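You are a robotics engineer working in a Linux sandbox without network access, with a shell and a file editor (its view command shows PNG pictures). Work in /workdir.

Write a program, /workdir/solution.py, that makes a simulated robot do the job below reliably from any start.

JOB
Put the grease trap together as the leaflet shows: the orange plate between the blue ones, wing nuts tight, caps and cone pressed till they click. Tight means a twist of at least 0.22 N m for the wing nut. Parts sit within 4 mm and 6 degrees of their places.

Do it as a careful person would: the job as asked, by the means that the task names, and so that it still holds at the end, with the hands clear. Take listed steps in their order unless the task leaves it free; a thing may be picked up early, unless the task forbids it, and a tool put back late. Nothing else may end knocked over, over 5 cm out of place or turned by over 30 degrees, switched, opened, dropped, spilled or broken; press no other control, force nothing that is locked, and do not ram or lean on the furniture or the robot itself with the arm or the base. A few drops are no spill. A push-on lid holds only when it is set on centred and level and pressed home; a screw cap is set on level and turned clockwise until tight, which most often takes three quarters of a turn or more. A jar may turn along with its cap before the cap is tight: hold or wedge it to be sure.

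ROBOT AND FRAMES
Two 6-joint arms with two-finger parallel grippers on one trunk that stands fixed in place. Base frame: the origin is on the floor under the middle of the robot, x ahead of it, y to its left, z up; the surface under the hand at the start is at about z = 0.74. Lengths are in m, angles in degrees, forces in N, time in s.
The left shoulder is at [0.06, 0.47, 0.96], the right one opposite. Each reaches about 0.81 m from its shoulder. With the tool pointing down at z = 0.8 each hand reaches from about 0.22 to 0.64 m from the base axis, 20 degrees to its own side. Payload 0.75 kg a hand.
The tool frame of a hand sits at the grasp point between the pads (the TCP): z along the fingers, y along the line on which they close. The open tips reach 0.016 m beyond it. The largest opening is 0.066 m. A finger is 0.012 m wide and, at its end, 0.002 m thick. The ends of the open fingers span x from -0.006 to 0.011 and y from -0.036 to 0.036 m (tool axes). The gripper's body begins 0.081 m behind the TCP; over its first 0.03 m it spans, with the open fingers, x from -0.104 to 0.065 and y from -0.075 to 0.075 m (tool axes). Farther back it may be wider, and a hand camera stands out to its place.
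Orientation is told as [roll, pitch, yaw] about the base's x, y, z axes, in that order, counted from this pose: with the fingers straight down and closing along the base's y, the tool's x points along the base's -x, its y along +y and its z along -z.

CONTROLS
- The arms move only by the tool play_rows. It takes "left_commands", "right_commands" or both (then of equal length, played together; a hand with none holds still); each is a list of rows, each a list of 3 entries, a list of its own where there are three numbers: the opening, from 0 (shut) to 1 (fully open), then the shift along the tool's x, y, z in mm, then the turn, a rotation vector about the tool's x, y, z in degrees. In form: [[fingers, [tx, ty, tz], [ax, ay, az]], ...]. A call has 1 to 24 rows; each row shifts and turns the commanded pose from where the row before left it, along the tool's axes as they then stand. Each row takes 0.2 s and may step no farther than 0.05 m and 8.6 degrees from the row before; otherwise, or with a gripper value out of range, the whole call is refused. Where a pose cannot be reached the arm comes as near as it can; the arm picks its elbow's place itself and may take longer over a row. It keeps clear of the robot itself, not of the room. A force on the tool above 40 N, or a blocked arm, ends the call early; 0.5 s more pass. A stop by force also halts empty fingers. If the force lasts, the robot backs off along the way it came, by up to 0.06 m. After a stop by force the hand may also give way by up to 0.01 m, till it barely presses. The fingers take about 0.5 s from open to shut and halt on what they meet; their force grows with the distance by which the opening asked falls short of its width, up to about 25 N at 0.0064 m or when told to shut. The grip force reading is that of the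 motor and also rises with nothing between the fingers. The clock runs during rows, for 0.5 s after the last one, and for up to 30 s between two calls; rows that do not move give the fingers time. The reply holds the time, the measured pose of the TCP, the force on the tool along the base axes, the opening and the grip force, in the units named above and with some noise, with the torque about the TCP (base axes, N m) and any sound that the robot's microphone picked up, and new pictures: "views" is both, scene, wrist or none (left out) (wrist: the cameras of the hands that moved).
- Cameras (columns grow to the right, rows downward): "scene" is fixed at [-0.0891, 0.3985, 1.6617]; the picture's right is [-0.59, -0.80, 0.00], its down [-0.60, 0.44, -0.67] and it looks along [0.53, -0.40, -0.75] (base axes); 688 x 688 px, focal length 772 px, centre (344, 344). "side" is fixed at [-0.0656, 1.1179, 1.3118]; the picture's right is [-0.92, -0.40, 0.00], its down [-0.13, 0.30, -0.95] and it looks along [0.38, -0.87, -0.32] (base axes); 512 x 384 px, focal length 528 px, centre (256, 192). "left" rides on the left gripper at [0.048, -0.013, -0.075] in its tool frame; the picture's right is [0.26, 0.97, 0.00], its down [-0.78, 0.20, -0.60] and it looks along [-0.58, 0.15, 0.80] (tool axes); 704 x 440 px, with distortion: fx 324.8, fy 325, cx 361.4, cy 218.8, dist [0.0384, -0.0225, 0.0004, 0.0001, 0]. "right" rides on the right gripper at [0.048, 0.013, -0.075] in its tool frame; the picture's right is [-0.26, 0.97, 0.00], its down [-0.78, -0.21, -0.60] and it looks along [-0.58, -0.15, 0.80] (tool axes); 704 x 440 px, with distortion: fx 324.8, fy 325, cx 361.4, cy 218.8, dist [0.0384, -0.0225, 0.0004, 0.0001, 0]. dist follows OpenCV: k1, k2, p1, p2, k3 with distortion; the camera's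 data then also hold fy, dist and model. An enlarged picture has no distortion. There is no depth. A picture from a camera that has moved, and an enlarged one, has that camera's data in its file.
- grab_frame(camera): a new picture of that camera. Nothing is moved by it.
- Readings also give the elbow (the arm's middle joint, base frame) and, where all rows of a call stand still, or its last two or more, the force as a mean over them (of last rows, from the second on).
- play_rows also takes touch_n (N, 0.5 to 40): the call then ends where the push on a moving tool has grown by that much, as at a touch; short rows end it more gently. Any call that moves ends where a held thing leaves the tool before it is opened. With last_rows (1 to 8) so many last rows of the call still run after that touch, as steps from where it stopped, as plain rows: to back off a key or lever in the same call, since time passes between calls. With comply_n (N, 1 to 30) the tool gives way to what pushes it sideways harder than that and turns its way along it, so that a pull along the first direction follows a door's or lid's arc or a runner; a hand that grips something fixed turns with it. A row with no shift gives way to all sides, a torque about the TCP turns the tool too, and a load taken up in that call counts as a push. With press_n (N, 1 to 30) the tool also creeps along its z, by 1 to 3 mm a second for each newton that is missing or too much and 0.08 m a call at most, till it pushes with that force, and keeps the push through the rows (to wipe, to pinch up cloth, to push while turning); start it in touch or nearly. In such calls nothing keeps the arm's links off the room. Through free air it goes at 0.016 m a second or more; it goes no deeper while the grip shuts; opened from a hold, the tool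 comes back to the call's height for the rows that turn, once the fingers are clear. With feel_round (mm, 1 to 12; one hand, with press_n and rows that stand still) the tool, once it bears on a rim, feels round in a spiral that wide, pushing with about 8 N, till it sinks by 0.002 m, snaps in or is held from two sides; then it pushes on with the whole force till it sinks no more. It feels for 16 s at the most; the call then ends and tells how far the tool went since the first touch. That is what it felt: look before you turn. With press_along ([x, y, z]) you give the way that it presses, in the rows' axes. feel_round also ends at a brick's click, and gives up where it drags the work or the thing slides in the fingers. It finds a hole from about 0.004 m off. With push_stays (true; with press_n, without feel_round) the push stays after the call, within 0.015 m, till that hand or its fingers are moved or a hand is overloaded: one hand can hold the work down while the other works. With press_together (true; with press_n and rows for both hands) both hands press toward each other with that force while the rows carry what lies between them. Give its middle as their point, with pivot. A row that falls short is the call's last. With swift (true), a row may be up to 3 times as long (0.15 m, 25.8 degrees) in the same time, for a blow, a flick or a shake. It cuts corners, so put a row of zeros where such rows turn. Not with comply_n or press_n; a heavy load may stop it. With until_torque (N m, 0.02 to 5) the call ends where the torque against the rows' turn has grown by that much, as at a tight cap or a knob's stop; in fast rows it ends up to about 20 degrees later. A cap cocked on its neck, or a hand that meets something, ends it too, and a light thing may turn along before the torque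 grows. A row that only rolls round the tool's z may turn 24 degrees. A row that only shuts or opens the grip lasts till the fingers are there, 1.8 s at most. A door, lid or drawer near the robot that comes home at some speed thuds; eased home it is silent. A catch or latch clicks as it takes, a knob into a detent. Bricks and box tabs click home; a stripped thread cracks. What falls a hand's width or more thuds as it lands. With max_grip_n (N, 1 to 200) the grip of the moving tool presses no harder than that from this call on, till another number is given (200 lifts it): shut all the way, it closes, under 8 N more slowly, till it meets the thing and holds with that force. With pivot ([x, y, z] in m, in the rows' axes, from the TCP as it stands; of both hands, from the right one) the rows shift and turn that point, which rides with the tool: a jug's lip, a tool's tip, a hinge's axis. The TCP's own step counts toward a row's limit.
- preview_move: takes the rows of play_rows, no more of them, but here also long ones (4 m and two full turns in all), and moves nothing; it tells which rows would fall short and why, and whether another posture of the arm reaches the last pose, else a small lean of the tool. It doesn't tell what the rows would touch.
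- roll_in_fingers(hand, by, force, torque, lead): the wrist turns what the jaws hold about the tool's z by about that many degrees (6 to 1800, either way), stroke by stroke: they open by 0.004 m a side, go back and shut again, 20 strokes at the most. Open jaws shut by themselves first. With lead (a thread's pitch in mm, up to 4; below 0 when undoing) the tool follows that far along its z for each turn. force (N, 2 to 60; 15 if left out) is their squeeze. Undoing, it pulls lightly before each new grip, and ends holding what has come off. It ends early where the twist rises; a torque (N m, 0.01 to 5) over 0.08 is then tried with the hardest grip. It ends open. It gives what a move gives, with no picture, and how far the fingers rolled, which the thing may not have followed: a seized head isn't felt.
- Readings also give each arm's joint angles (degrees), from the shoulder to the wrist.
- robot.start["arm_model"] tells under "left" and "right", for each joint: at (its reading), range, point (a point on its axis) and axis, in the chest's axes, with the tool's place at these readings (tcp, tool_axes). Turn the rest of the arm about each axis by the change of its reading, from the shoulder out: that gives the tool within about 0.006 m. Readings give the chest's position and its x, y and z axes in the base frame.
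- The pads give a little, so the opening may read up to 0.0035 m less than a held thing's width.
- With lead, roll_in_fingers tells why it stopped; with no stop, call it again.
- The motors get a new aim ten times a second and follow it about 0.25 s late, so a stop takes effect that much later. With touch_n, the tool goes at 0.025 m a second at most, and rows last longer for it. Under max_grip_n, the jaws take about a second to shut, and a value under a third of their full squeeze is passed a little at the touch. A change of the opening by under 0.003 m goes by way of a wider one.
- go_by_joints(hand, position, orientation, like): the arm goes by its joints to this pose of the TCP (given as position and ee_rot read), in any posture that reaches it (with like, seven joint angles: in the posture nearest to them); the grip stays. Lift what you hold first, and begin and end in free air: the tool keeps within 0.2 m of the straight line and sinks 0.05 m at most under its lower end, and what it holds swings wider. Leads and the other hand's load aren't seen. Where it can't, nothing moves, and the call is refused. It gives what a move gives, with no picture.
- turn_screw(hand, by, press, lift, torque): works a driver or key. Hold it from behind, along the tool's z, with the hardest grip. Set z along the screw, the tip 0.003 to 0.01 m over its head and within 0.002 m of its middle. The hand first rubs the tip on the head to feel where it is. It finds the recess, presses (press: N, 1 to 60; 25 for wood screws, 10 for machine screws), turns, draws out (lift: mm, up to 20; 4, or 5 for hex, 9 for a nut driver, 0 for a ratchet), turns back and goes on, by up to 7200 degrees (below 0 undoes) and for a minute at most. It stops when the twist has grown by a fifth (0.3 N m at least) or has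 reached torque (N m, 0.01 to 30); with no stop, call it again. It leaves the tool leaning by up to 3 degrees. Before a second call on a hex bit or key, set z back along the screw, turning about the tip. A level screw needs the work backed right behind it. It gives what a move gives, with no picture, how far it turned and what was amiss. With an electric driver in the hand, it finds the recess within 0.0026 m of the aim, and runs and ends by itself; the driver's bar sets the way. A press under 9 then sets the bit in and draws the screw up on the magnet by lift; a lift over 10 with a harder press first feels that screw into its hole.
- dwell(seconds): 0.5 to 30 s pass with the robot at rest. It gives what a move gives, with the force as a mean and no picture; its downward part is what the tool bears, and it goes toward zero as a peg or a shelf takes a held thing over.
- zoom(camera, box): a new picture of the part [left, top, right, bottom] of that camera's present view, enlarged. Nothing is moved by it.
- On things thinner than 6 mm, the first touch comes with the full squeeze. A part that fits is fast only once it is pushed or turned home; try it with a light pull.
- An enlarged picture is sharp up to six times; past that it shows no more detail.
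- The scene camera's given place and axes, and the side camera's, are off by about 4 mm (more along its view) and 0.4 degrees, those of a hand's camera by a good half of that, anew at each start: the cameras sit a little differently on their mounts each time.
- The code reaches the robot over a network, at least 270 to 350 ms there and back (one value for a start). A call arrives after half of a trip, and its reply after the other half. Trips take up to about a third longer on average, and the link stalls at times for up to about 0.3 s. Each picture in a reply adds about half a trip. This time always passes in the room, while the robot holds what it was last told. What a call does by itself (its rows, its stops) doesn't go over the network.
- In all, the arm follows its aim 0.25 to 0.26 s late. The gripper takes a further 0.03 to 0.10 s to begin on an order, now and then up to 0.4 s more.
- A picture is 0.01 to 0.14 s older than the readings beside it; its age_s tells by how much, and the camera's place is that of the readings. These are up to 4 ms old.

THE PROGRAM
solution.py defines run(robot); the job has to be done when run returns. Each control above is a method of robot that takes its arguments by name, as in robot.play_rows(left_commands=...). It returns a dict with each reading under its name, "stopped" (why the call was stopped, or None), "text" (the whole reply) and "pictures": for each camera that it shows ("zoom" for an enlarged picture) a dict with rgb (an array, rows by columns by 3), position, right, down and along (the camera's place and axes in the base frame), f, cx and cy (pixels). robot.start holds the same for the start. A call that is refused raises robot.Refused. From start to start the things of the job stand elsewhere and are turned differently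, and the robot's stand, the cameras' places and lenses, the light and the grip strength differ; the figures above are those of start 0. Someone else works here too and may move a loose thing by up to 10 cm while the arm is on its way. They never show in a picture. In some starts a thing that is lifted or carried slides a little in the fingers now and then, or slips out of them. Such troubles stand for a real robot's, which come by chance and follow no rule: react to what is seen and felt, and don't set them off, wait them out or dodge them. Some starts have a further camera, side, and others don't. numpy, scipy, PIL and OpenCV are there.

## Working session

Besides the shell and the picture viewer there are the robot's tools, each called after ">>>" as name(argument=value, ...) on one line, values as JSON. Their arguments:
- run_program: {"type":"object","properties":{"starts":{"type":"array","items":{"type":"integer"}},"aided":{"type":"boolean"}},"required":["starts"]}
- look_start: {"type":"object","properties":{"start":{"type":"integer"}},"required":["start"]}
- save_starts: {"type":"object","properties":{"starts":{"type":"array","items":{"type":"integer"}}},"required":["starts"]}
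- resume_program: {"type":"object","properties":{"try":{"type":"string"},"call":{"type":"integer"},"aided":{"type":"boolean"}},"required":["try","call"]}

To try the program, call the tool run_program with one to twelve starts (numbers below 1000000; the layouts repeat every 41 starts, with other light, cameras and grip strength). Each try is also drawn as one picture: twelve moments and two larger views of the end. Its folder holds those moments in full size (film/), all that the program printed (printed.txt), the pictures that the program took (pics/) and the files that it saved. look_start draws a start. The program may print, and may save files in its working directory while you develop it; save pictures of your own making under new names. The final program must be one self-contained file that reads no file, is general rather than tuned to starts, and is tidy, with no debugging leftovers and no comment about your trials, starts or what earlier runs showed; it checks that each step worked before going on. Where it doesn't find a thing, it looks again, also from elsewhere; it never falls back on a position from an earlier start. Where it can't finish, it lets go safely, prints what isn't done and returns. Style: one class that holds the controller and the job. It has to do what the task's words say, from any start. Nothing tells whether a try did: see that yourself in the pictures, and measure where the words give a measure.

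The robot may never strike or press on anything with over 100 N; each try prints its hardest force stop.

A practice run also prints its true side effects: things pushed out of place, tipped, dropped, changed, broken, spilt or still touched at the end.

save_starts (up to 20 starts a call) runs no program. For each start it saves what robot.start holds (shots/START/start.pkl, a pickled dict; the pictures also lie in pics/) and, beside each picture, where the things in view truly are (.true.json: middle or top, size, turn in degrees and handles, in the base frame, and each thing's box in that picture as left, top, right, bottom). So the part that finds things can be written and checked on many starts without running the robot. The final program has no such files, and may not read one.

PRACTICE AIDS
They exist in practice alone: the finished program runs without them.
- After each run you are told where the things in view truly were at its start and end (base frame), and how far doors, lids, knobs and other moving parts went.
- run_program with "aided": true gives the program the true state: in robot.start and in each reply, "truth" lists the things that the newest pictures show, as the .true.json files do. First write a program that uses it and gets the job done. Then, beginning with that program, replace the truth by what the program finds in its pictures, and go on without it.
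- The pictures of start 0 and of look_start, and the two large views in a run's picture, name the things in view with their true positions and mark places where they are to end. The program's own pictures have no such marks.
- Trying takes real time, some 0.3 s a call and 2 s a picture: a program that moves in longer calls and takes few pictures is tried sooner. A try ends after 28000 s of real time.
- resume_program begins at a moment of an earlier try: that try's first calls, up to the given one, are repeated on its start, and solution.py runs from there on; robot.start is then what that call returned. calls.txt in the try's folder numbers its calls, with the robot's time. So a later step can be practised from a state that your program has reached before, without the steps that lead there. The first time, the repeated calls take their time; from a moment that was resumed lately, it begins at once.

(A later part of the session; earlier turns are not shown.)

```bash
cd /workdir && cat src/j_handle.py src/k_fit.py
```

```text
    # ------------------------------------------------------------ handling parts

    def park(self, hand):
        """Takes an empty hand out of the way and out of the scene camera's view of the bench."""
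        arm = self.arms[hand]
        if not arm.parked:
            arm.grip = 1.0
            self.travel(hand, out_of_view(hand, self.lenses["scene"]))
            arm.parked = True

    def calibrate(self, hand, lookout):
        """Learns a hand's errors by a look at the big things from a safe height."""
        self.travel(hand, lookout)
        self.look(hand)
        self.arms[hand].calibrated = True

    def clear_for(self, hand):
        """Gets a hand ready for work, with the other one parked."""
        self.park(OTHER[hand])
        if not self.arms[hand].calibrated:
            self.calibrate(hand, LOOKOUTS[hand][0])

    def take(self, plan):
        """Picks a part up in the planned grip, unless it turns out to have fallen into its seat."""
        name, hand, part = plan.name, plan.hand, kind_of(plan.name)
        self.clear_for(hand)
        expected = self.pose(name)
        clear = self.top_of(name) - apply(expected @ plan.grip, TIPS)[:, 2].min() + 0.007
        self.arms[hand].grip = 1.0
        self.travel(hand, drawn_in(hand, lifted(expected @ plan.grip, clear + 0.028), REACH))
        self.check(hand, name)
        if self.fallen.pop(name, None) is not None and plan.place is not None and not part.clicks and self.sits(name):
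            return self.note_seated(name)
        goal, others = self.pose(name) @ plan.grip, without(self.layout(), name)
        if clearance(others, hand, lifted(goal, 0.002), wide_for(plan.family.span)) < -0.002:
            raise Setback(f"there is no room for the fingers round the {name}")
        self.arms[hand].grip = wide_for(plan.family.span) / WIDEST
        self.settle(hand, lifted(goal, clear), 0.002)
        self.settle(hand, goal, 0.0012)
        if plan.family.shallow:
            self.lower(hand, goal, 0.0055, 0.0015)
        self.set_opening(0, hand)
        if not plan.family.width - 0.005 < self.arms[hand].opening < plan.family.span + 0.004:
            plan.family.cost += 1.0
            raise Setback(f"the fingers missed the {name}")
        stand = self.bodies[name].holder
        self.hand_over(name, hand)
        self.plan = plan
        if stand:
            self.doubt(stand, JOLT)
        self.bodies[name].place = squared_up(self.bodies[name].place, plan.grip)
        self.doubt(name, carried(inv(self.bodies[name].place) @ frame(PAD), np.zeros(3)) @ GRIP_ERROR)
        rise, cloud = part.rise, apply(self.pose(name), shape_of(name).cloud)
        while rise < part.entry and gap_to(others, cloud + [0, 0, rise], 0.004) < 0:
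            rise += 0.01
        self.glide(hand, lifted(self.tool(hand), rise), 0.012, rest=2)
        self.look(hand, name)

    def lower(self, hand, goal, depth, step=0.003):
        """Lowers a hand along the upright through a pose, to that depth under it at most, till it bears.

        Returns how high over the pose it came to rest.
        """
        height = aim = self.tool(hand)[2, 3] - goal[2, 3]
        while aim > -depth:
            before, aim = height, max(aim - step, -depth)
            self.drive({hand: [lifted(goal, aim)]}, free=False)
            height = self.tool(hand)[2, 3] - goal[2, 3]
            if height > aim + 0.008 or (before - height < 0.5 * step and self.arms[hand].load[2] > 6.5):
                break
        return height

    def press(self, hand, force):
        """Presses straight down, feeling round for the way in."""
        arm = self.arms[hand]
        below = chain(hand, self.readings_for(hand, lifted(self.tool(hand), -0.02))).tool
        way = (inv(arm.read) @ below)[:3, 3]
        self.call("play_rows", **{hand + "_commands": [[arm.grip, [0, 0, 0], [0, 0, 0]]] * 4}, press_n=force,
                  feel_round=4, press_along=(way / np.linalg.norm(way)).tolist())
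        arm.adrift = True

    def withdraw(self, hand, top):
        """Lifts open fingers straight up till they are clear of that height."""
        tool = self.tool(hand)
        clear = max(top - apply(tool, TIPS)[:, 2].min() + 0.008, 0.002)
        while clear < 0.06 and clearance(self.layout(), hand, lifted(tool, clear), WIDEST) < 0:
            clear += 0.004
        self.glide(hand, lifted(tool, clear), 0.008)
        self.arms[hand].grip = 1.0
        self.glide(hand, drawn_in(hand, lifted(tool, clear + 0.025), REACH), rest=2)

    def let_go(self, plan):
        """Eases off, opens the fingers and lifts them clear of the part."""
        name, hand = plan.name, plan.hand
        if not self.arms[hand].adrift:
            self.drive({hand: [self.tool(hand)]}, free=False)
        self.hand_over(name, None)
        self.plan = None
        self.set_opening(plan.family.span + 2 * GAP_TO_LEAVE, hand)
        self.anchor(hand)
        self.withdraw(hand, self.top_of(name))

    def set_down(self, plan):
        """Puts the held part on the planned spot; one that isn't stood on the bench is then looked for anew."""
        name, hand = plan.name, plan.hand
        self.travel(hand, lifted(plan.goal @ inv(self.bodies[name].place), kind_of(name).rise))
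        self.look(hand, name)
        goal = plan.goal @ inv(self.bodies[name].place)
        self.settle(hand, lifted(goal, kind_of(name).rise - 0.008), 0.002, self.bodies[name].place[:3, 3])
        self.glide(hand, lifted(goal, 0.004))
        self.lower(hand, goal, 0.009)
        self.let_go(plan)
        if lean_of(plan.goal) < 3 and plan.goal[2, 3] < BENCH + 0.003:
            self.stand(name, self.pose(name), SET_ERROR)
            self.look(hand, name)
        else:
            self.mislay(name)

    def pull(self, holds, start, goal):
        """Takes the tank that both hands pinch a step on; a nearly stretched arm goes slowly and may need fresh starts."""
        for _ in range(6):
            stretched = max(np.linalg.norm(wrist_of(hand, self.tool(hand))) for hand in HANDS) > 0.575
            shares = eased(10) if stretched else np.arange(1, 5) / 4
            try:
                self.drive({hand: [blend(start, goal, s) @ holds[hand] for s in shares] for hand in HANDS}, free=False)
                return
            except Setback:
                if min(arm.opening for arm in self.arms.values()) < WALL / 2:
                    raise
                for hand in HANDS:
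                    self.anchor(hand)
            finally:
                start = level_pose(*zip(*[(self.tool(hand)[:3, 3], holds[hand][:3, 3]) for hand in HANDS]))
                self.stand("tank", start, spread([0.004, 0.004, 0.00015], [0.05, 0.05, 2]))
        raise Setback("the tank doesn't follow")

    def haul(self, plan):
        """Draws the tank along its way with both hands, its near edge lifted so that it can't tip."""
        for hand in HANDS:
            if not self.arms[hand].calibrated:
                self.clear_for(hand)
        for hand, hold in plan.holds.items():
            self.arms[hand].grip = 1.0
            self.travel(hand, drawn_in(hand, lifted(self.pose("tank") @ hold, 0.05), REACH))
            self.check(hand, "tank")
            self.arms[hand].grip = wide_for(WALL) / WIDEST
            self.settle(hand, lifted(self.pose("tank") @ hold, 0.022), 0.002)
            self.settle(hand, self.pose("tank") @ hold, 0.0012)
        self.set_opening(0, *HANDS)
        self.lost.add("tank")
        here, holds = self.pose("tank"), {hand: inv(self.pose("tank")) @ self.tool(hand) for hand in HANDS}
        lag, most = np.zeros(6), np.repeat([0.03, 0.15], 3)
        for goal in [here, *plan.way[1:], *plan.way[-1:] * 2]:
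            before, here = here, lifted(twist(lag, goal[:3, 3]) @ goal, 0.014)
            self.pull(holds, before, here)
            lag = np.clip(lag + 0.6 * difference(goal, self.pose("tank")), -most, most)
        self.pull(holds, here, self.pose("tank"))
        self.drive({hand: [self.tool(hand)] for hand in HANDS}, free=False)
        self.set_opening(wide_for(WALL), *HANDS)
        self.lost.remove("tank")
        for hand in HANDS:
            self.glide(hand, lifted(self.tool(hand), 0.045), 0.008)
            self.set_opening(WIDEST, hand)
            self.check(hand, "tank")
    # ------------------------------------------------------------ fitting parts

    def over_seat(self, plan, height=0.0):
        """The hand's pose that has its part so high over the seat."""
        return lifted(self.pose(SEATS[plan.name].host) @ plan.place @ inv(self.bodies[plan.name].place), height)

    def height_of(self, plan):
        """How high the part is over its seat."""
        return self.offset_of(plan.name)[2, 3]

    def study(self, plan):
        """Measures the held part and its seat from both sides; either may turn out to have moved."""
        name, host = plan.name, SEATS[plan.name].host
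        mouth = lifted(self.pose(host) @ plan.place, kind_of(name).gate)
        points = np.vstack([self.corners_of(name), box_round(shape_of(name), mouth, 0.04)])
        names = list(dict.fromkeys(("tank", host, name)))
        looks = [self.look("scene", *names, marks=(), points=points), self.look(plan.hand, *names, marks=())]
        if not any(fits[own].good for fits in looks for own in names[:-1]):
            if any(fits[own].count > 60 and fits[own].match < 0.3 for fits in looks for own in names[:-1]):
                self.lost.add("tank")
                raise Setback("the tank is not where it was")
        if not any(fits[name].good for fits in looks):
            raise Setback(f"the {name} has slid in the fingers")

    def close_in(self, plan):
        """Comes down to just over the seat's mouth in short steps, so that the joints' friction acts as further down."""
        hand, gate = plan.hand, kind_of(plan.name).gate
        self.settle(hand, self.over_seat(plan, gate + 0.01), 0.002, self.bodies[plan.name].place[:3, 3])
        self.study(plan)
        for height in (0.008, 0.0055, 0.003):
            self.drive({hand: [self.over_seat(plan, gate + height)]})
        self.settle(hand, self.over_seat(plan, gate + 0.003), 0.0008, self.bodies[plan.name].place[:3, 3])

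    def slide_home(self, plan):
        """Lets a loose part down into its seat; tells whether it got there."""
        hand, part = plan.hand, kind_of(plan.name)
        if self.lower(hand, self.over_seat(plan, part.gate), 0.011) > -0.004:
            return False
        if part.gate > 0.03:
            self.lower(hand, self.over_seat(plan, plan.drop + 0.004), 0, 0.01)
        if not plan.drop:
            self.lower(hand, self.over_seat(plan), 0.009)
        if self.height_of(plan) > part.home + 1.2 * plan.drop:
            self.look(hand, plan.name, "tank", marks=())
        return self.height_of(plan) < part.home + 1.2 * plan.drop

    def press_home(self, plan):
        """Feels a close-fitting part into its seat, harder each time; tells whether it got there."""
        part = kind_of(plan.name)
        for force in part.press:
            self.press(plan.hand, force)
            if plan.name in self.clicked:
                return True
            self.anchor(plan.hand)
            self.look(plan.hand, plan.name, SEATS[plan.name].host, marks=())
            if not part.home < self.height_of(plan) < part.gate - 0.002:
                break
        return self.height_of(plan) <= part.home

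    def click_home(self, plan):
        """Lets a push-on part down on its collar and pushes, harder step by step; tells whether it got down."""
        name, hand = plan.name, plan.hand
        height = self.lower(hand, self.over_seat(plan), 0.002)
        if name not in self.clicked and height > kind_of(name).home and not self.press_home(plan):
            return False
        goal = lifted(self.tool(hand), -0.002)
        for force in PUSHES:
            if name not in self.clicked:
                self.drive({hand: [goal]}, rest=2, free=False, push=[0, 0, -force])
        return True

    def insert(self, plan):
        """Brings the held part over its seat and puts it in."""
        name, hand, part = plan.name, plan.hand, kind_of(plan.name)
        self.travel(hand, self.over_seat(plan, part.entry))
        if not self.look(hand, SEATS[name].host, name)[SEATS[name].host].good:
            self.study(plan)
        put_home = self.click_home if part.clicks else self.press_home if part.press else self.slide_home
        for _ in range(3):
            self.close_in(plan)
            if put_home(plan):
                return
            self.study(plan)
            self.glide(hand, lifted(self.tool(hand), part.gate + 0.008 - self.height_of(plan)), 0.008, free=False)
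        raise Setback(f"the {name} doesn't go into its place")

    def offset_of(self, name):
        """A part's pose as seen from its seat."""
        return inv(self.pose(SEATS[name].host) @ SEATS[name].places[0]) @ self.pose(name)

    def sits(self, name):
        offset = self.offset_of(name)
        return np.linalg.norm(offset[:2, 3]) < 0.004 and offset[2, 3] < kind_of(name).home + 0.0005 and lean_of(offset) < 5.5

    def put_in_seat(self, name):
        """Enters a part as riding in its seat; a nut keeps its height and heading."""
        place, offset = SEATS[name].places[0], self.offset_of(name)
        if name in NUTS:
            place = place @ frame([0, 0, offset[2, 3]], rz(heading(offset)))
        self.add(name, place, SEAT_ERROR, SEATS[name].host)

    def note_seated(self, name):
        if self.bodies[name].holder != SEATS[name].host:
            self.put_in_seat(name)
        (self.threaded if name in NUTS else self.seated).add(name)

    def inspect(self, name, hand):
        """Sees whether a part has stayed in its seat, with a second camera if the first doesn't show that."""
        fits, place = [], self.bodies[name].place
        for camera, points in ((hand, None), ("scene", self.corners_of(name, 0.05))):
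            self.add(name, place, SEAT_ERROR, SEATS[name].host)
            fits.append(self.look(camera, name, points=points)[name])
            if fits[-1].good and self.sits(name):
                return
        if any(found.good or found.count > 60 for found in fits):
            self.mislay(name)
            raise Setback(f"the {name} doesn't sit in its place")

    def leave_seated(self, plan):
        """Lets go of a part in its seat and makes sure that it stays there."""
        name = plan.name
        if name in NUTS:
            self.start_thread(plan)
        self.let_go(plan)
        self.put_in_seat(name)
        self.doubt("tank", JOLT / 2)
        if name not in self.clicked:
            self.inspect(name, plan.hand)
            if kind_of(name).clicks:
                raise Setback(f"the {name} hasn't clicked in")
        self.note_seated(name)

    # ------------------------------------------------------------ wing nuts

    def start_thread(self, plan):
        """Gives the held nut its first turn, with a light push."""
        hand, axis, start = plan.hand, self.pose(plan.name)[:3, 3], self.tool(plan.hand)
        angles = np.radians(np.arange(7.5, max(100 - self.arms[hand].q[5], 30), 7.5))
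        self.drive({hand: [lifted(twist(np.r_[0, 0, 0, 0, 0, -angle], axis) @ start, -0.002) for angle in angles]},
                   free=False)

    def nut_grip(self, name, hand):
        """The hand's pose round a nut's hub, just over the lid and with the wrist wound back."""
        nut, lid = self.pose(name), self.pose("tank") @ SEATS[name].places[0]
        poses = [frame([*nut[:2, 3], lid[2, 3]], rz(heading(nut) + turn)) @ NUT_GRIP for turn in (0, 180)]
        return min(poses, key=lambda tool: abs(joints_for(hand, tool)[5] + 75))

    def twist_of(self, hand):
        """The torque (N m) with which a hand turns clockwise."""
        arm = self.arms[hand]
        return -arm.load[3:] @ arm.read[:3, 2]

    def draw_tight(self, hand):
        """Turns on in small steps, the hub slipping till the wings bear on the fingers; tells whether it got tight."""
        arm = self.arms[hand]
        for _ in range(12):
            stopped = self.play({hand: rolled(arm.aim, 6, 7)}, 3)
            if self.twist_of(hand) > TIGHT:
                return True
            if stopped:
                raise Setback(f"the turn was stopped: {stopped}")
        return False

    def stroke(self, name, hand):
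        """Grips a nut, turns it half round and winds the hand back above its wings; tells whether it is tight."""
        arm, body = self.arms[hand], self.bodies[name]
        arm.grip = NUT_OPENING / WIDEST
        self.settle(hand, self.nut_grip(name, hand), 0.0015)
        before, low = arm.q[5], lifted(arm.aim, -0.0015)
        snug = self.play({hand: [0, low, *rolled(low, 90 - before, 18)]}, 2, until_torque=0.15)
        snug = snug or self.twist_of(hand) > SNUG
        self.anchor(hand)
        if not 0.014 < arm.opening < 0.023:
            raise Setback(f"the fingers missed the hub of the {name}")
        tight = snug and self.draw_tight(hand)
        turned = arm.q[5] - before - 25 * tight
        body.place = lifted(body.place @ frame(axes=rz(-turned)), -min(NUT_PITCH * turned / 360, self.slack_under(name)))
        self.doubt(name, HUB_SLIP if snug else STROKE_ERROR)
        self.doubt("tank", JOLT / 4)
        if tight:
            self.drive({hand: [self.tool(hand) @ frame(axes=rz(-6))]}, free=False)
            self.set_opening(NUT_OPENING, hand)
            self.withdraw(hand, self.top_of(name))
            return True
        rise = [self.aim_for(hand, lifted(self.tool(hand), NUT_HOVER * share)) for share in (0.4, 0.8, 1.05)]
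        back = joints_for(hand, self.nut_grip(name, hand))[5] - joints_for(hand, self.tool(hand))[5]
        hover = self.aim_for(hand, lifted(self.nut_grip(name, hand), NUT_HOVER))
        self.play({hand: [NUT_OPENING, *rise, *rolled(rise[-1], back, 23), hover]}, 2)
        self.anchor(hand)
        if snug:
            self.check(hand, name)
        return False

    def slack_under(self, name):
        """How far a nut has yet to go down to the lid."""
        return max(self.bodies[name].place[2, 3] - SEATS[name].places[0][2, 3], 0)

    def tighten(self, name):
        """Screws a nut down till it takes the torque."""
        hand = hand_at(SEATS[name].end, self.pose("tank"))
        self.clear_for(hand)
        self.arms[hand].grip = 1.0
        self.travel(hand, lifted(self.nut_grip(name, hand), NUT_HOVER))
        self.check(hand, name)
        for count in range(1, 25):
            tight = self.stroke(name, hand)
            if tight or count % 2:
                self.check(hand, name)
            if tight or (count >= 9 and self.slack_under(name) > 0.0065):
                break
        if self.slack_under(name) > 0.0065:
            self.threaded.remove(name)
            raise Setback(f"the {name} hasn't caught its thread")
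        if not tight or self.slack_under(name) > 0.003:
            raise Setback(f"the {name} isn't tight on the lid")
        self.seated.add(name)
```

```bash
cd /workdir && cat src/l_job.py src/z_run.py dev/devjob.py dev/sol_main.py dev/lib.py; cat tmp/sum.sh
```

```text
    # ------------------------------------------------------------ the job

    def make_way(self):
        """Takes up one part that is in the tank's way or would end up out of reach, or else hauls the tank."""
        layout = self.layout()
        self.way = self.way or plan_haul(without(layout, *self.seated), self.bench)
        if self.way is None:
            raise Setback("the tank can't be brought within reach")
        loose = [name for name in SEATS if not self.bodies[name].holder]
        blocking = [name for name in loose if gap_to({name: layout[name]}, self.way.swept, 0.016) < 0]
        later = without(layout, *blocking) | {"tank": self.way.way[-1]}
        moving = blocking + [name for name in loose if name not in blocking and not can_fit(later, name)]
        for name, anywhere in (*product(moving, [False]), *product(blocking, [True])):
            plan = plan_staging(layout, name, self.bench, without(later, *moving), [self.way.swept], anywhere)
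            if plan:
                return self.take(plan)
        if blocking:
            raise Setback(f"there is no room for the {blocking[0]}")
        way, self.way = self.way, None
        if np.linalg.norm(difference(way.way[0], way.way[-1]) * [1, 1, 0, 0, 0, 0.15]) > 0.015:
            self.haul(way)
        self.hauled = True

    def take_next(self, name):
        """Takes up the part whose turn it is, to fit it or first to bring it within reach."""
        layout = built_up_to(name, self.layout())
        plan = plan_fitting(layout, name) or plan_staging(layout, name, self.bench, without(layout, name), [])
        if plan is None:
            raise Setback(f"the {name} can't be taken up")
        self.take(plan)

    def deliver(self, plan):
        if plan.name in self.clicked:
            self.leave_seated(plan)
        elif plan.place is None:
            self.set_down(plan)
        else:
            self.insert(plan)
            self.leave_seated(plan)

    def advance(self):
        """Does the next step."""
        name = next(name for name in SEATS if name not in self.seated)
        if self.bench is None:
            self.survey()
        elif self.plan:
            self.deliver(self.plan)
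        elif self.lost:
            if self.lost & {"tank", "rack", "lid"}:
                self.way = None
            if "tank" in self.lost and "lid" not in self.seated:
                self.hauled = False
            self.find_lost()
        elif not self.hauled:
            self.make_way()
        elif name in self.threaded:
            self.tighten(name)
        else:
            self.take_next(name)

    def mislay(self, name):
        """Notes that a part has left its holder and may lie anywhere, in any way."""
        self.hand_over(name, None)
        self.lost.add(name)
        self.fallen[name], self.refuted = self.pose(name), []
        self.threaded.discard(name)

    def recover(self):
        """After a setback, finds out what the hands still hold and lifts the empty ones clear."""
        plan = self.plan
        for hand in HANDS:
            self.anchor(hand)
        if plan:
            self.call("dwell", seconds=0.5)
            if self.arms[plan.hand].opening < 0.002:
                self.mislay(plan.name)
                self.plan = None
            else:
                self.doubt(plan.name, self.slack_of(plan.name))
                plan.failures += 1
                if plan.failures == 2 or self.lost:
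                    plan.goal, plan.place = plan.origin, None
        low = [hand for hand in HANDS if not self.held_by(hand) and self.tool(hand)[2, 3] < 0.93]
        for hand in low:
            self.drive({hand: [self.tool(hand)]}, free=False)
            self.set_opening(self.arms[hand].opening + 2 * GAP_TO_LEAVE, hand)
        for hand in low:
            self.withdraw(hand, self.tool(hand)[2, 3])

    def work(self):
        """Goes on step by step; gives up where many steps and setbacks bring no further part into its place."""
        shaken, most, patience = False, 0, 2 * PATIENCE
        while most < len(SEATS) and patience > 0:
            try:
                if shaken:
                    self.recover()
                shaken, patience = False, patience - 1
                self.advance()
            except Setback as setback:
                print("Setback:", setback)
                shaken, patience = True, patience - 2
            if len(self.seated) > most:
                most, patience = len(self.seated), PATIENCE

    def stand_clear(self):
        """Puts down what is still held and takes both hands away."""
        for _ in range(3):
            try:
                if len(self.seated) < len(SEATS):
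                    self.recover()
                if self.plan:
                    self.plan.goal = self.plan.origin
                    self.set_down(self.plan)
                for hand in HANDS:
                    self.park(hand)
                return
            except Setback as setback:
                print("Setback:", setback)

    def run(self):
        self.work()
        self.stand_clear()
        undone = [name for name in SEATS if name not in self.seated]
        print("Not done: " + ", ".join(undone) if undone else "The grease trap is put together.")
def run(robot):
    GreaseTrapJob(robot).run()
from lib import *
KNOWN=('stopped','text','clock','pictures','truth','taken','chest')
class Dev(V.GreaseTrapJob):
    def __init__(s,robot,state=None):
        s.f=open('log.txt','w',buffering=1); s.n=0; s.npic=0; s.t0=time.time(); s.truth=[]; s.im=None; s.clock=0
        if robot.start.get('clock',0)>0:
            here=np.r_[robot.start['left_position'],robot.start['right_position'],robot.start['left_joint angles'],robot.start['right_joint angles']] if 0 else np.r_[robot.start['left_position'],robot.start['right_position']]
            c=[(json.load(open(f)),f[:-5]+'.pkl') for f in sorted(glob.glob('/workdir/runs/*/cp_*.json'))][::-1]
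            state=min(c,key=lambda x:round(np.abs(np.array(x[0]['at'])-here).sum()+abs(x[0]['clock']-robot.start['clock'])*.00002,4))[1]
            s.way,s.hauled,s.plan=None,False,None; print('resuming',state)
        if state:
            s.robot=robot; s.__dict__.update(pickle.load(open(state,'rb'))); s.take_readings(robot.start) if 'left_position' in robot.start else None
        else: super().__init__(robot)
    def say(s,*a): print(f'[{s.n} t{s.clock:.0f} r{time.time()-s.t0:.0f}]',*a,file=s.f)
    def checkpoint(s,tag,**extra):
        s.flush(); s.call('dwell',seconds=.5)
        d={k:v for k,v in s.__dict__.items() if k not in('robot','f','t0','im') and k[0]!='_'}; d.update(extra)
        pickle.dump(d,open(f'cp_{s.n}_t{s.clock:.1f}_{tag.replace(" ","_")}.pkl','wb')); s.say('CHECKPOINT',tag)
        json.dump(dict(clock=s.clock,at=[float(v) for h in V.HANDS for v in s.arms[h].read[:3,3]]),open(f'cp_{s.n}_t{s.clock:.1f}_{tag.replace(" ","_")}.json','w'))
    def call(s,control,**a):
        s.n+=1
        r=super().call(control,**a); s.clock=r.get('clock',s.clock)
        if r.get('truth') and control in('zoom','grab_frame'): s.truth=r['truth']
        odd={k:v for k,v in r.items() if not k.startswith(('left_','right_','left joints','right joints')+KNOWN) and 'times' not in k}
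        odd={k:v for k,v in odd.items() if 'joints allow' not in k and 'stops so far' not in k}
        if odd or r['stopped']: s.say('  !!',control,r['stopped'],odd)
        return r
    def flush(s):
        if s.im is not None:
            cv2.imwrite(s.imname,s.im,[1,88]); s.im=None; v=s._view
            pickle.dump(dict(name=s.imname,png=cv2.imencode('.png',v.rgb)[1],blind=cv2.imencode('.png',v.blind)[1],f=v.f,centre=v.centre,pose=v.pose,layout=s._layout,fits=s._fits),open('views.pkl','ab'))
    def picture(s,camera,points=None):
        s.flush(); s.npic+=1; s.imname=f'v{s.npic:03d}_{camera}.jpg'
        v=super().picture(camera,points); s.im=v.rgb[:,:,::-1].copy()
        e=cv2.morphologyEx(v.blind,cv2.MORPH_GRADIENT,np.ones((2,2),np.uint8))>0; s.im[e]=(255,0,255)
        s.say('picture',s.imname); s._view=v; s._layout=s.layout(); s._fits={}; return v
    def measure(s,view,camera,name,slack=None):
        f=super().measure(view,camera,name,slack)
        if s.im is not None: view.pose=s.pose(camera+' camera'); s._layout=s.layout(); s._fits[name]=f.match
        if f.count>=12:
            t=''
            if name not in V.HANDS:
                P=s.pose(name); sh=V.shape_of(name); c=V.apply(P,(sh.low+sh.high)/2)
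                c_=[x for x in s.truth if NAMES.get(x['name'])==name.split()[0]]
                if c_:
                    x=min(c_,key=lambda x:np.linalg.norm(x['centre']-c)); t=f"| est-true {(c-x['centre'])*1000} yaw {V.wrap(V.heading(P)-x['yaw'],180):.0f} lean {V.lean_of(P):.1f}/{x['tilt']}"
                if s.im is not None:
                    view.pose=s.pose(camera+' camera'); draw(view,sh,P,[(V.shape_of(n),p) for n,p in V.without(s.layout(),name).items()],im=s.im,col=(0,255,255) if f.good else (0,0,255))
            s.say(f'   {name:10s} {"ok " if f.good else "BAD"} m{f.match:.2f} n{f.count} s{f.surprise:.0f} step {f.step[:3]*1000} {np.degrees(f.step[3:])}',t)
        return f
    def drive(s,paths,**k):
        super().drive(paths,**k)
        for h,p in paths.items():
            d=V.difference(s.tool(h),p[-1]); a=s.arms[h]
            s.say(f' drive {h[0]} {len(p):2d} to {p[-1][:3,3].round(3)} miss {d[:3]*1000} {np.degrees(d[3:]).round(1)} F {a.load[:3]} op {a.opening*1000:.1f}',k if k else '')
    def set_opening(s,o,*hands):
        super().set_opening(o,*hands); s.say(' opening',round(o*1000,1),[round(s.arms[h].opening*1000,1) for h in hands])
    def survey_by_truth(s):
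        sys.path.insert(0,'/workdir/tmp'); import lays
        t=[x for x in s.robot.start['truth']]; best=min(range(41),key=lambda st:sum(min(np.linalg.norm(np.subtract(x['centre'],y['centre'])) for y in lays.D[st]) for x in t))
        L=lays.layout(best)
        for n,T in L.items(): s.add(n,T,V.spread([.003,.003,.0003],[.05,.05,1.5]))
        s.lost=set()
        xt,yt=L['tank'][:2,3]; s.bench=np.array([[xt-.29,yt-.70],[xt+.12,yt+.70]])
    def confirm(s,view,camera,name,figure,guess):
        s.say('  confirm',name,camera,guess[:3,3].round(3),round(V.heading(guess)))
        r=super().confirm(view,camera,name,figure,guess); s.say('  ->',r); return r
    def report(s):
        t=[x for x in s.robot.start.get('truth',[])]+list(s.truth)
        for n,P in s.layout().items():
            sh=V.shape_of(n); c=V.apply(P,sh.middle); c_=[x for x in t if NAMES.get(x['name'])==n.split()[0]]
            x=min(c_,key=lambda x:np.linalg.norm(x['centre']-c)) if c_ else None
            s.say(f'REPORT {n:10s}',P[:3,3].round(3),round(V.heading(P)),'' if x is None else f"est-true {(c-x['centre'])*1000} yaw {V.wrap(V.heading(P)-x['yaw']):.0f}")
        s.say('bench',s.bench.round(3).tolist(),'expected',(s.pose('tank')[:2,3]+np.array([[-.29,-.7],[.075,.7]])).round(3).tolist())
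    def set_down(s,p): s.say('SET DOWN',p.name,p.hand,p.goal[:3,3].round(3)); super().set_down(p)
    def press(s,h,f): super().press(h,f); s.say('PRESS',f,'height',round(s.height_of(s.plan)*1000,1),'clicked',s.clicked,s.arms[h].load)
    def tighten(s,n): s.checkpoint('tighten '+n); s.say('TIGHTEN',n); super().tighten(n)
    def play(s,aims,rest=0,**o):
        r=super().play(aims,rest,**o)
        if 'until_torque' in o or rest==3 or (len(aims)==1 and len([*aims.values()][0])>3 and np.isscalar([*aims.values()][0][0])):
            for h in aims: a=s.arms[h]; s.say(f' stroke q6 {a.q[5]:.1f} twist {s.twist_of(h):.2f} T {a.load[3:]} F {a.load[:3]} op {a.opening*1000:.1f} at {s.tool(h)[:3,3]*1000}')
        return r
    def take(s,p): s.say('TAKE',p.name,p.hand,'tilt',round(180-V.lean_of(p.goal@p.grip)),f'cost {p.cost:.1f}'); super().take(p)
    def haul(s,p): s.checkpoint('haul'); s.say('HAUL',p.way[-1][:3,3]); super().haul(p)
    def insert(s,p): s.say('INSERT',p.name); super().insert(p); s.say('RESTS',round(s.height_of(p)*1000,1))
    def find_bench(s): b=super().find_bench(); s.say('FIND bench',(b-s.pose('tank')[:2,3]).round(3).tolist()); return b
    def find_lost(s): s.say('FIND',s.lost); super().find_lost()
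    def advance(s):
        n=(len(s.seated),s.bench is None,s.hauled)
        try: super().advance()
        except V.Setback as e: s.say('SETBACK',e); s.checkpoint('setback'); raise
        if (len(s.seated),s.bench is None,s.hauled)!=n: s.checkpoint([m for m in V.SEATS if m in s.seated][-1] if s.seated else 'hauled' if s.hauled else 'surveyed')
    def recover(s):
        s.say('RECOVER')
        try: super().recover()
        except V.Setback as e: s.say('SETBACK in recover',e); raise
import sys; sys.path.insert(0,'/workdir/dev')
from devjob import *
def run(robot):
    J=Dev(robot)
    try: J.run()
    finally: J.flush()
import sys,glob,types,pickle,json,time,os
import numpy as np, cv2
sys.path.insert(0,'/workdir/dev')
np.set_printoptions(precision=2,suppress=True,linewidth=170)
def source():
    parts=[open(f).read().strip('\n') for f in sorted(glob.glob('/workdir/src/*.py'))]
    return ''.join(('\n\n' if p[0]==' ' else '\n\n\n')+p for p in parts).lstrip('\n')+'\n'
V=types.ModuleType('V'); _src=source(); _f=f'/tmp/src_{os.getpid()}.py'; open(_f,'w').write(_src); exec(compile(_src,_f,'exec'),V.__dict__)
NAMES={'grease trap tank':'tank','trap lid':'lid','scrap basket':'basket','baffle plate':'baffle','weir plate':'weir','standpipe':'pipe','pipe cap':'cap','vent cap':'vent','inlet cone':'cone','wing nut':'nut','slotted drying block':'rack'}
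def truth(things):
    out=[(NAMES[t['name']],V.frame([*t['centre'][:2],t['foot_top_z'][0]],V.rz(t['yaw']))) for t in things if t['name'] in NAMES and NAMES[t['name']]!='rack']
    out=[(n,T) for k,(n,T) in enumerate(out) if not any(m==n and np.linalg.norm(U[:3,3]-T[:3,3])<.01 for m,U in out[:k])]
    b=[T for n,T in out if n=='baffle']
    if len(b)==2: out.append(('rack',V.shifted(b[0],[0,0,-.008])))
    return out
def draw(view,shape,T,others=(),im=None,col=(0,255,255),scale=1):
    if im is None: im=cv2.resize(view.rgb[:,:,::-1],None,fx=scale,fy=scale,interpolation=cv2.INTER_CUBIC)
    c=V.contour(view,shape,T,others,count=900)
    for p in c.pixel:
        x,y=np.rint((p+.5)*scale-.5).astype(int); im[y,x]=col
        if x+1<im.shape[1]: im[y,x+1]=col
    return im
def montage(ims,cols,out='/workdir/tmp/m.png',W=2000):
    h=max(i.shape[0] for i in ims); w=max(i.shape[1] for i in ims); rows=(len(ims)+cols-1)//cols
    M=np.zeros((rows*h,cols*w,3),np.uint8)
    for k,i in enumerate(ims):
        r,c=divmod(k,cols); M[r*h:r*h+i.shape[0],c*w:c*w+i.shape[1]]=i
    if M.shape[1]>W: s=W/M.shape[1]; M=cv2.resize(M,None,fx=s,fy=s,interpolation=cv2.INTER_AREA)
    cv2.imwrite(out,M)
def views(run):
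    f=open(f'/workdir/runs/{run}/views.pkl','rb'); out=[]
    while True:
        try: d=pickle.load(f)
        except EOFError: return out
        rgb=cv2.imdecode(d['png'],1)
        out.append(V.Record(name=d['name'],rgb=rgb,smooth=cv2.GaussianBlur(rgb.astype(np.float32),(0,0),.8),blind=cv2.imdecode(d['blind'],0),f=d['f'],centre=d['centre'],pose=d['pose'],size=np.array(rgb.shape[1::-1]),layout=d['layout'],fits=d['fits']))
#!/bin/bash
for r in "$@"; do echo "== $r"; grep -hE "CHECKPOINT|TAKE|INSERT|SET DOWN|HAUL|TIGHTEN|FIND|SETBACK|RECOVER|!!|RESTS|PRESS" /workdir/runs/$r/log.txt | grep -v "grown by" | cut -c1-${W:-150}; done
```

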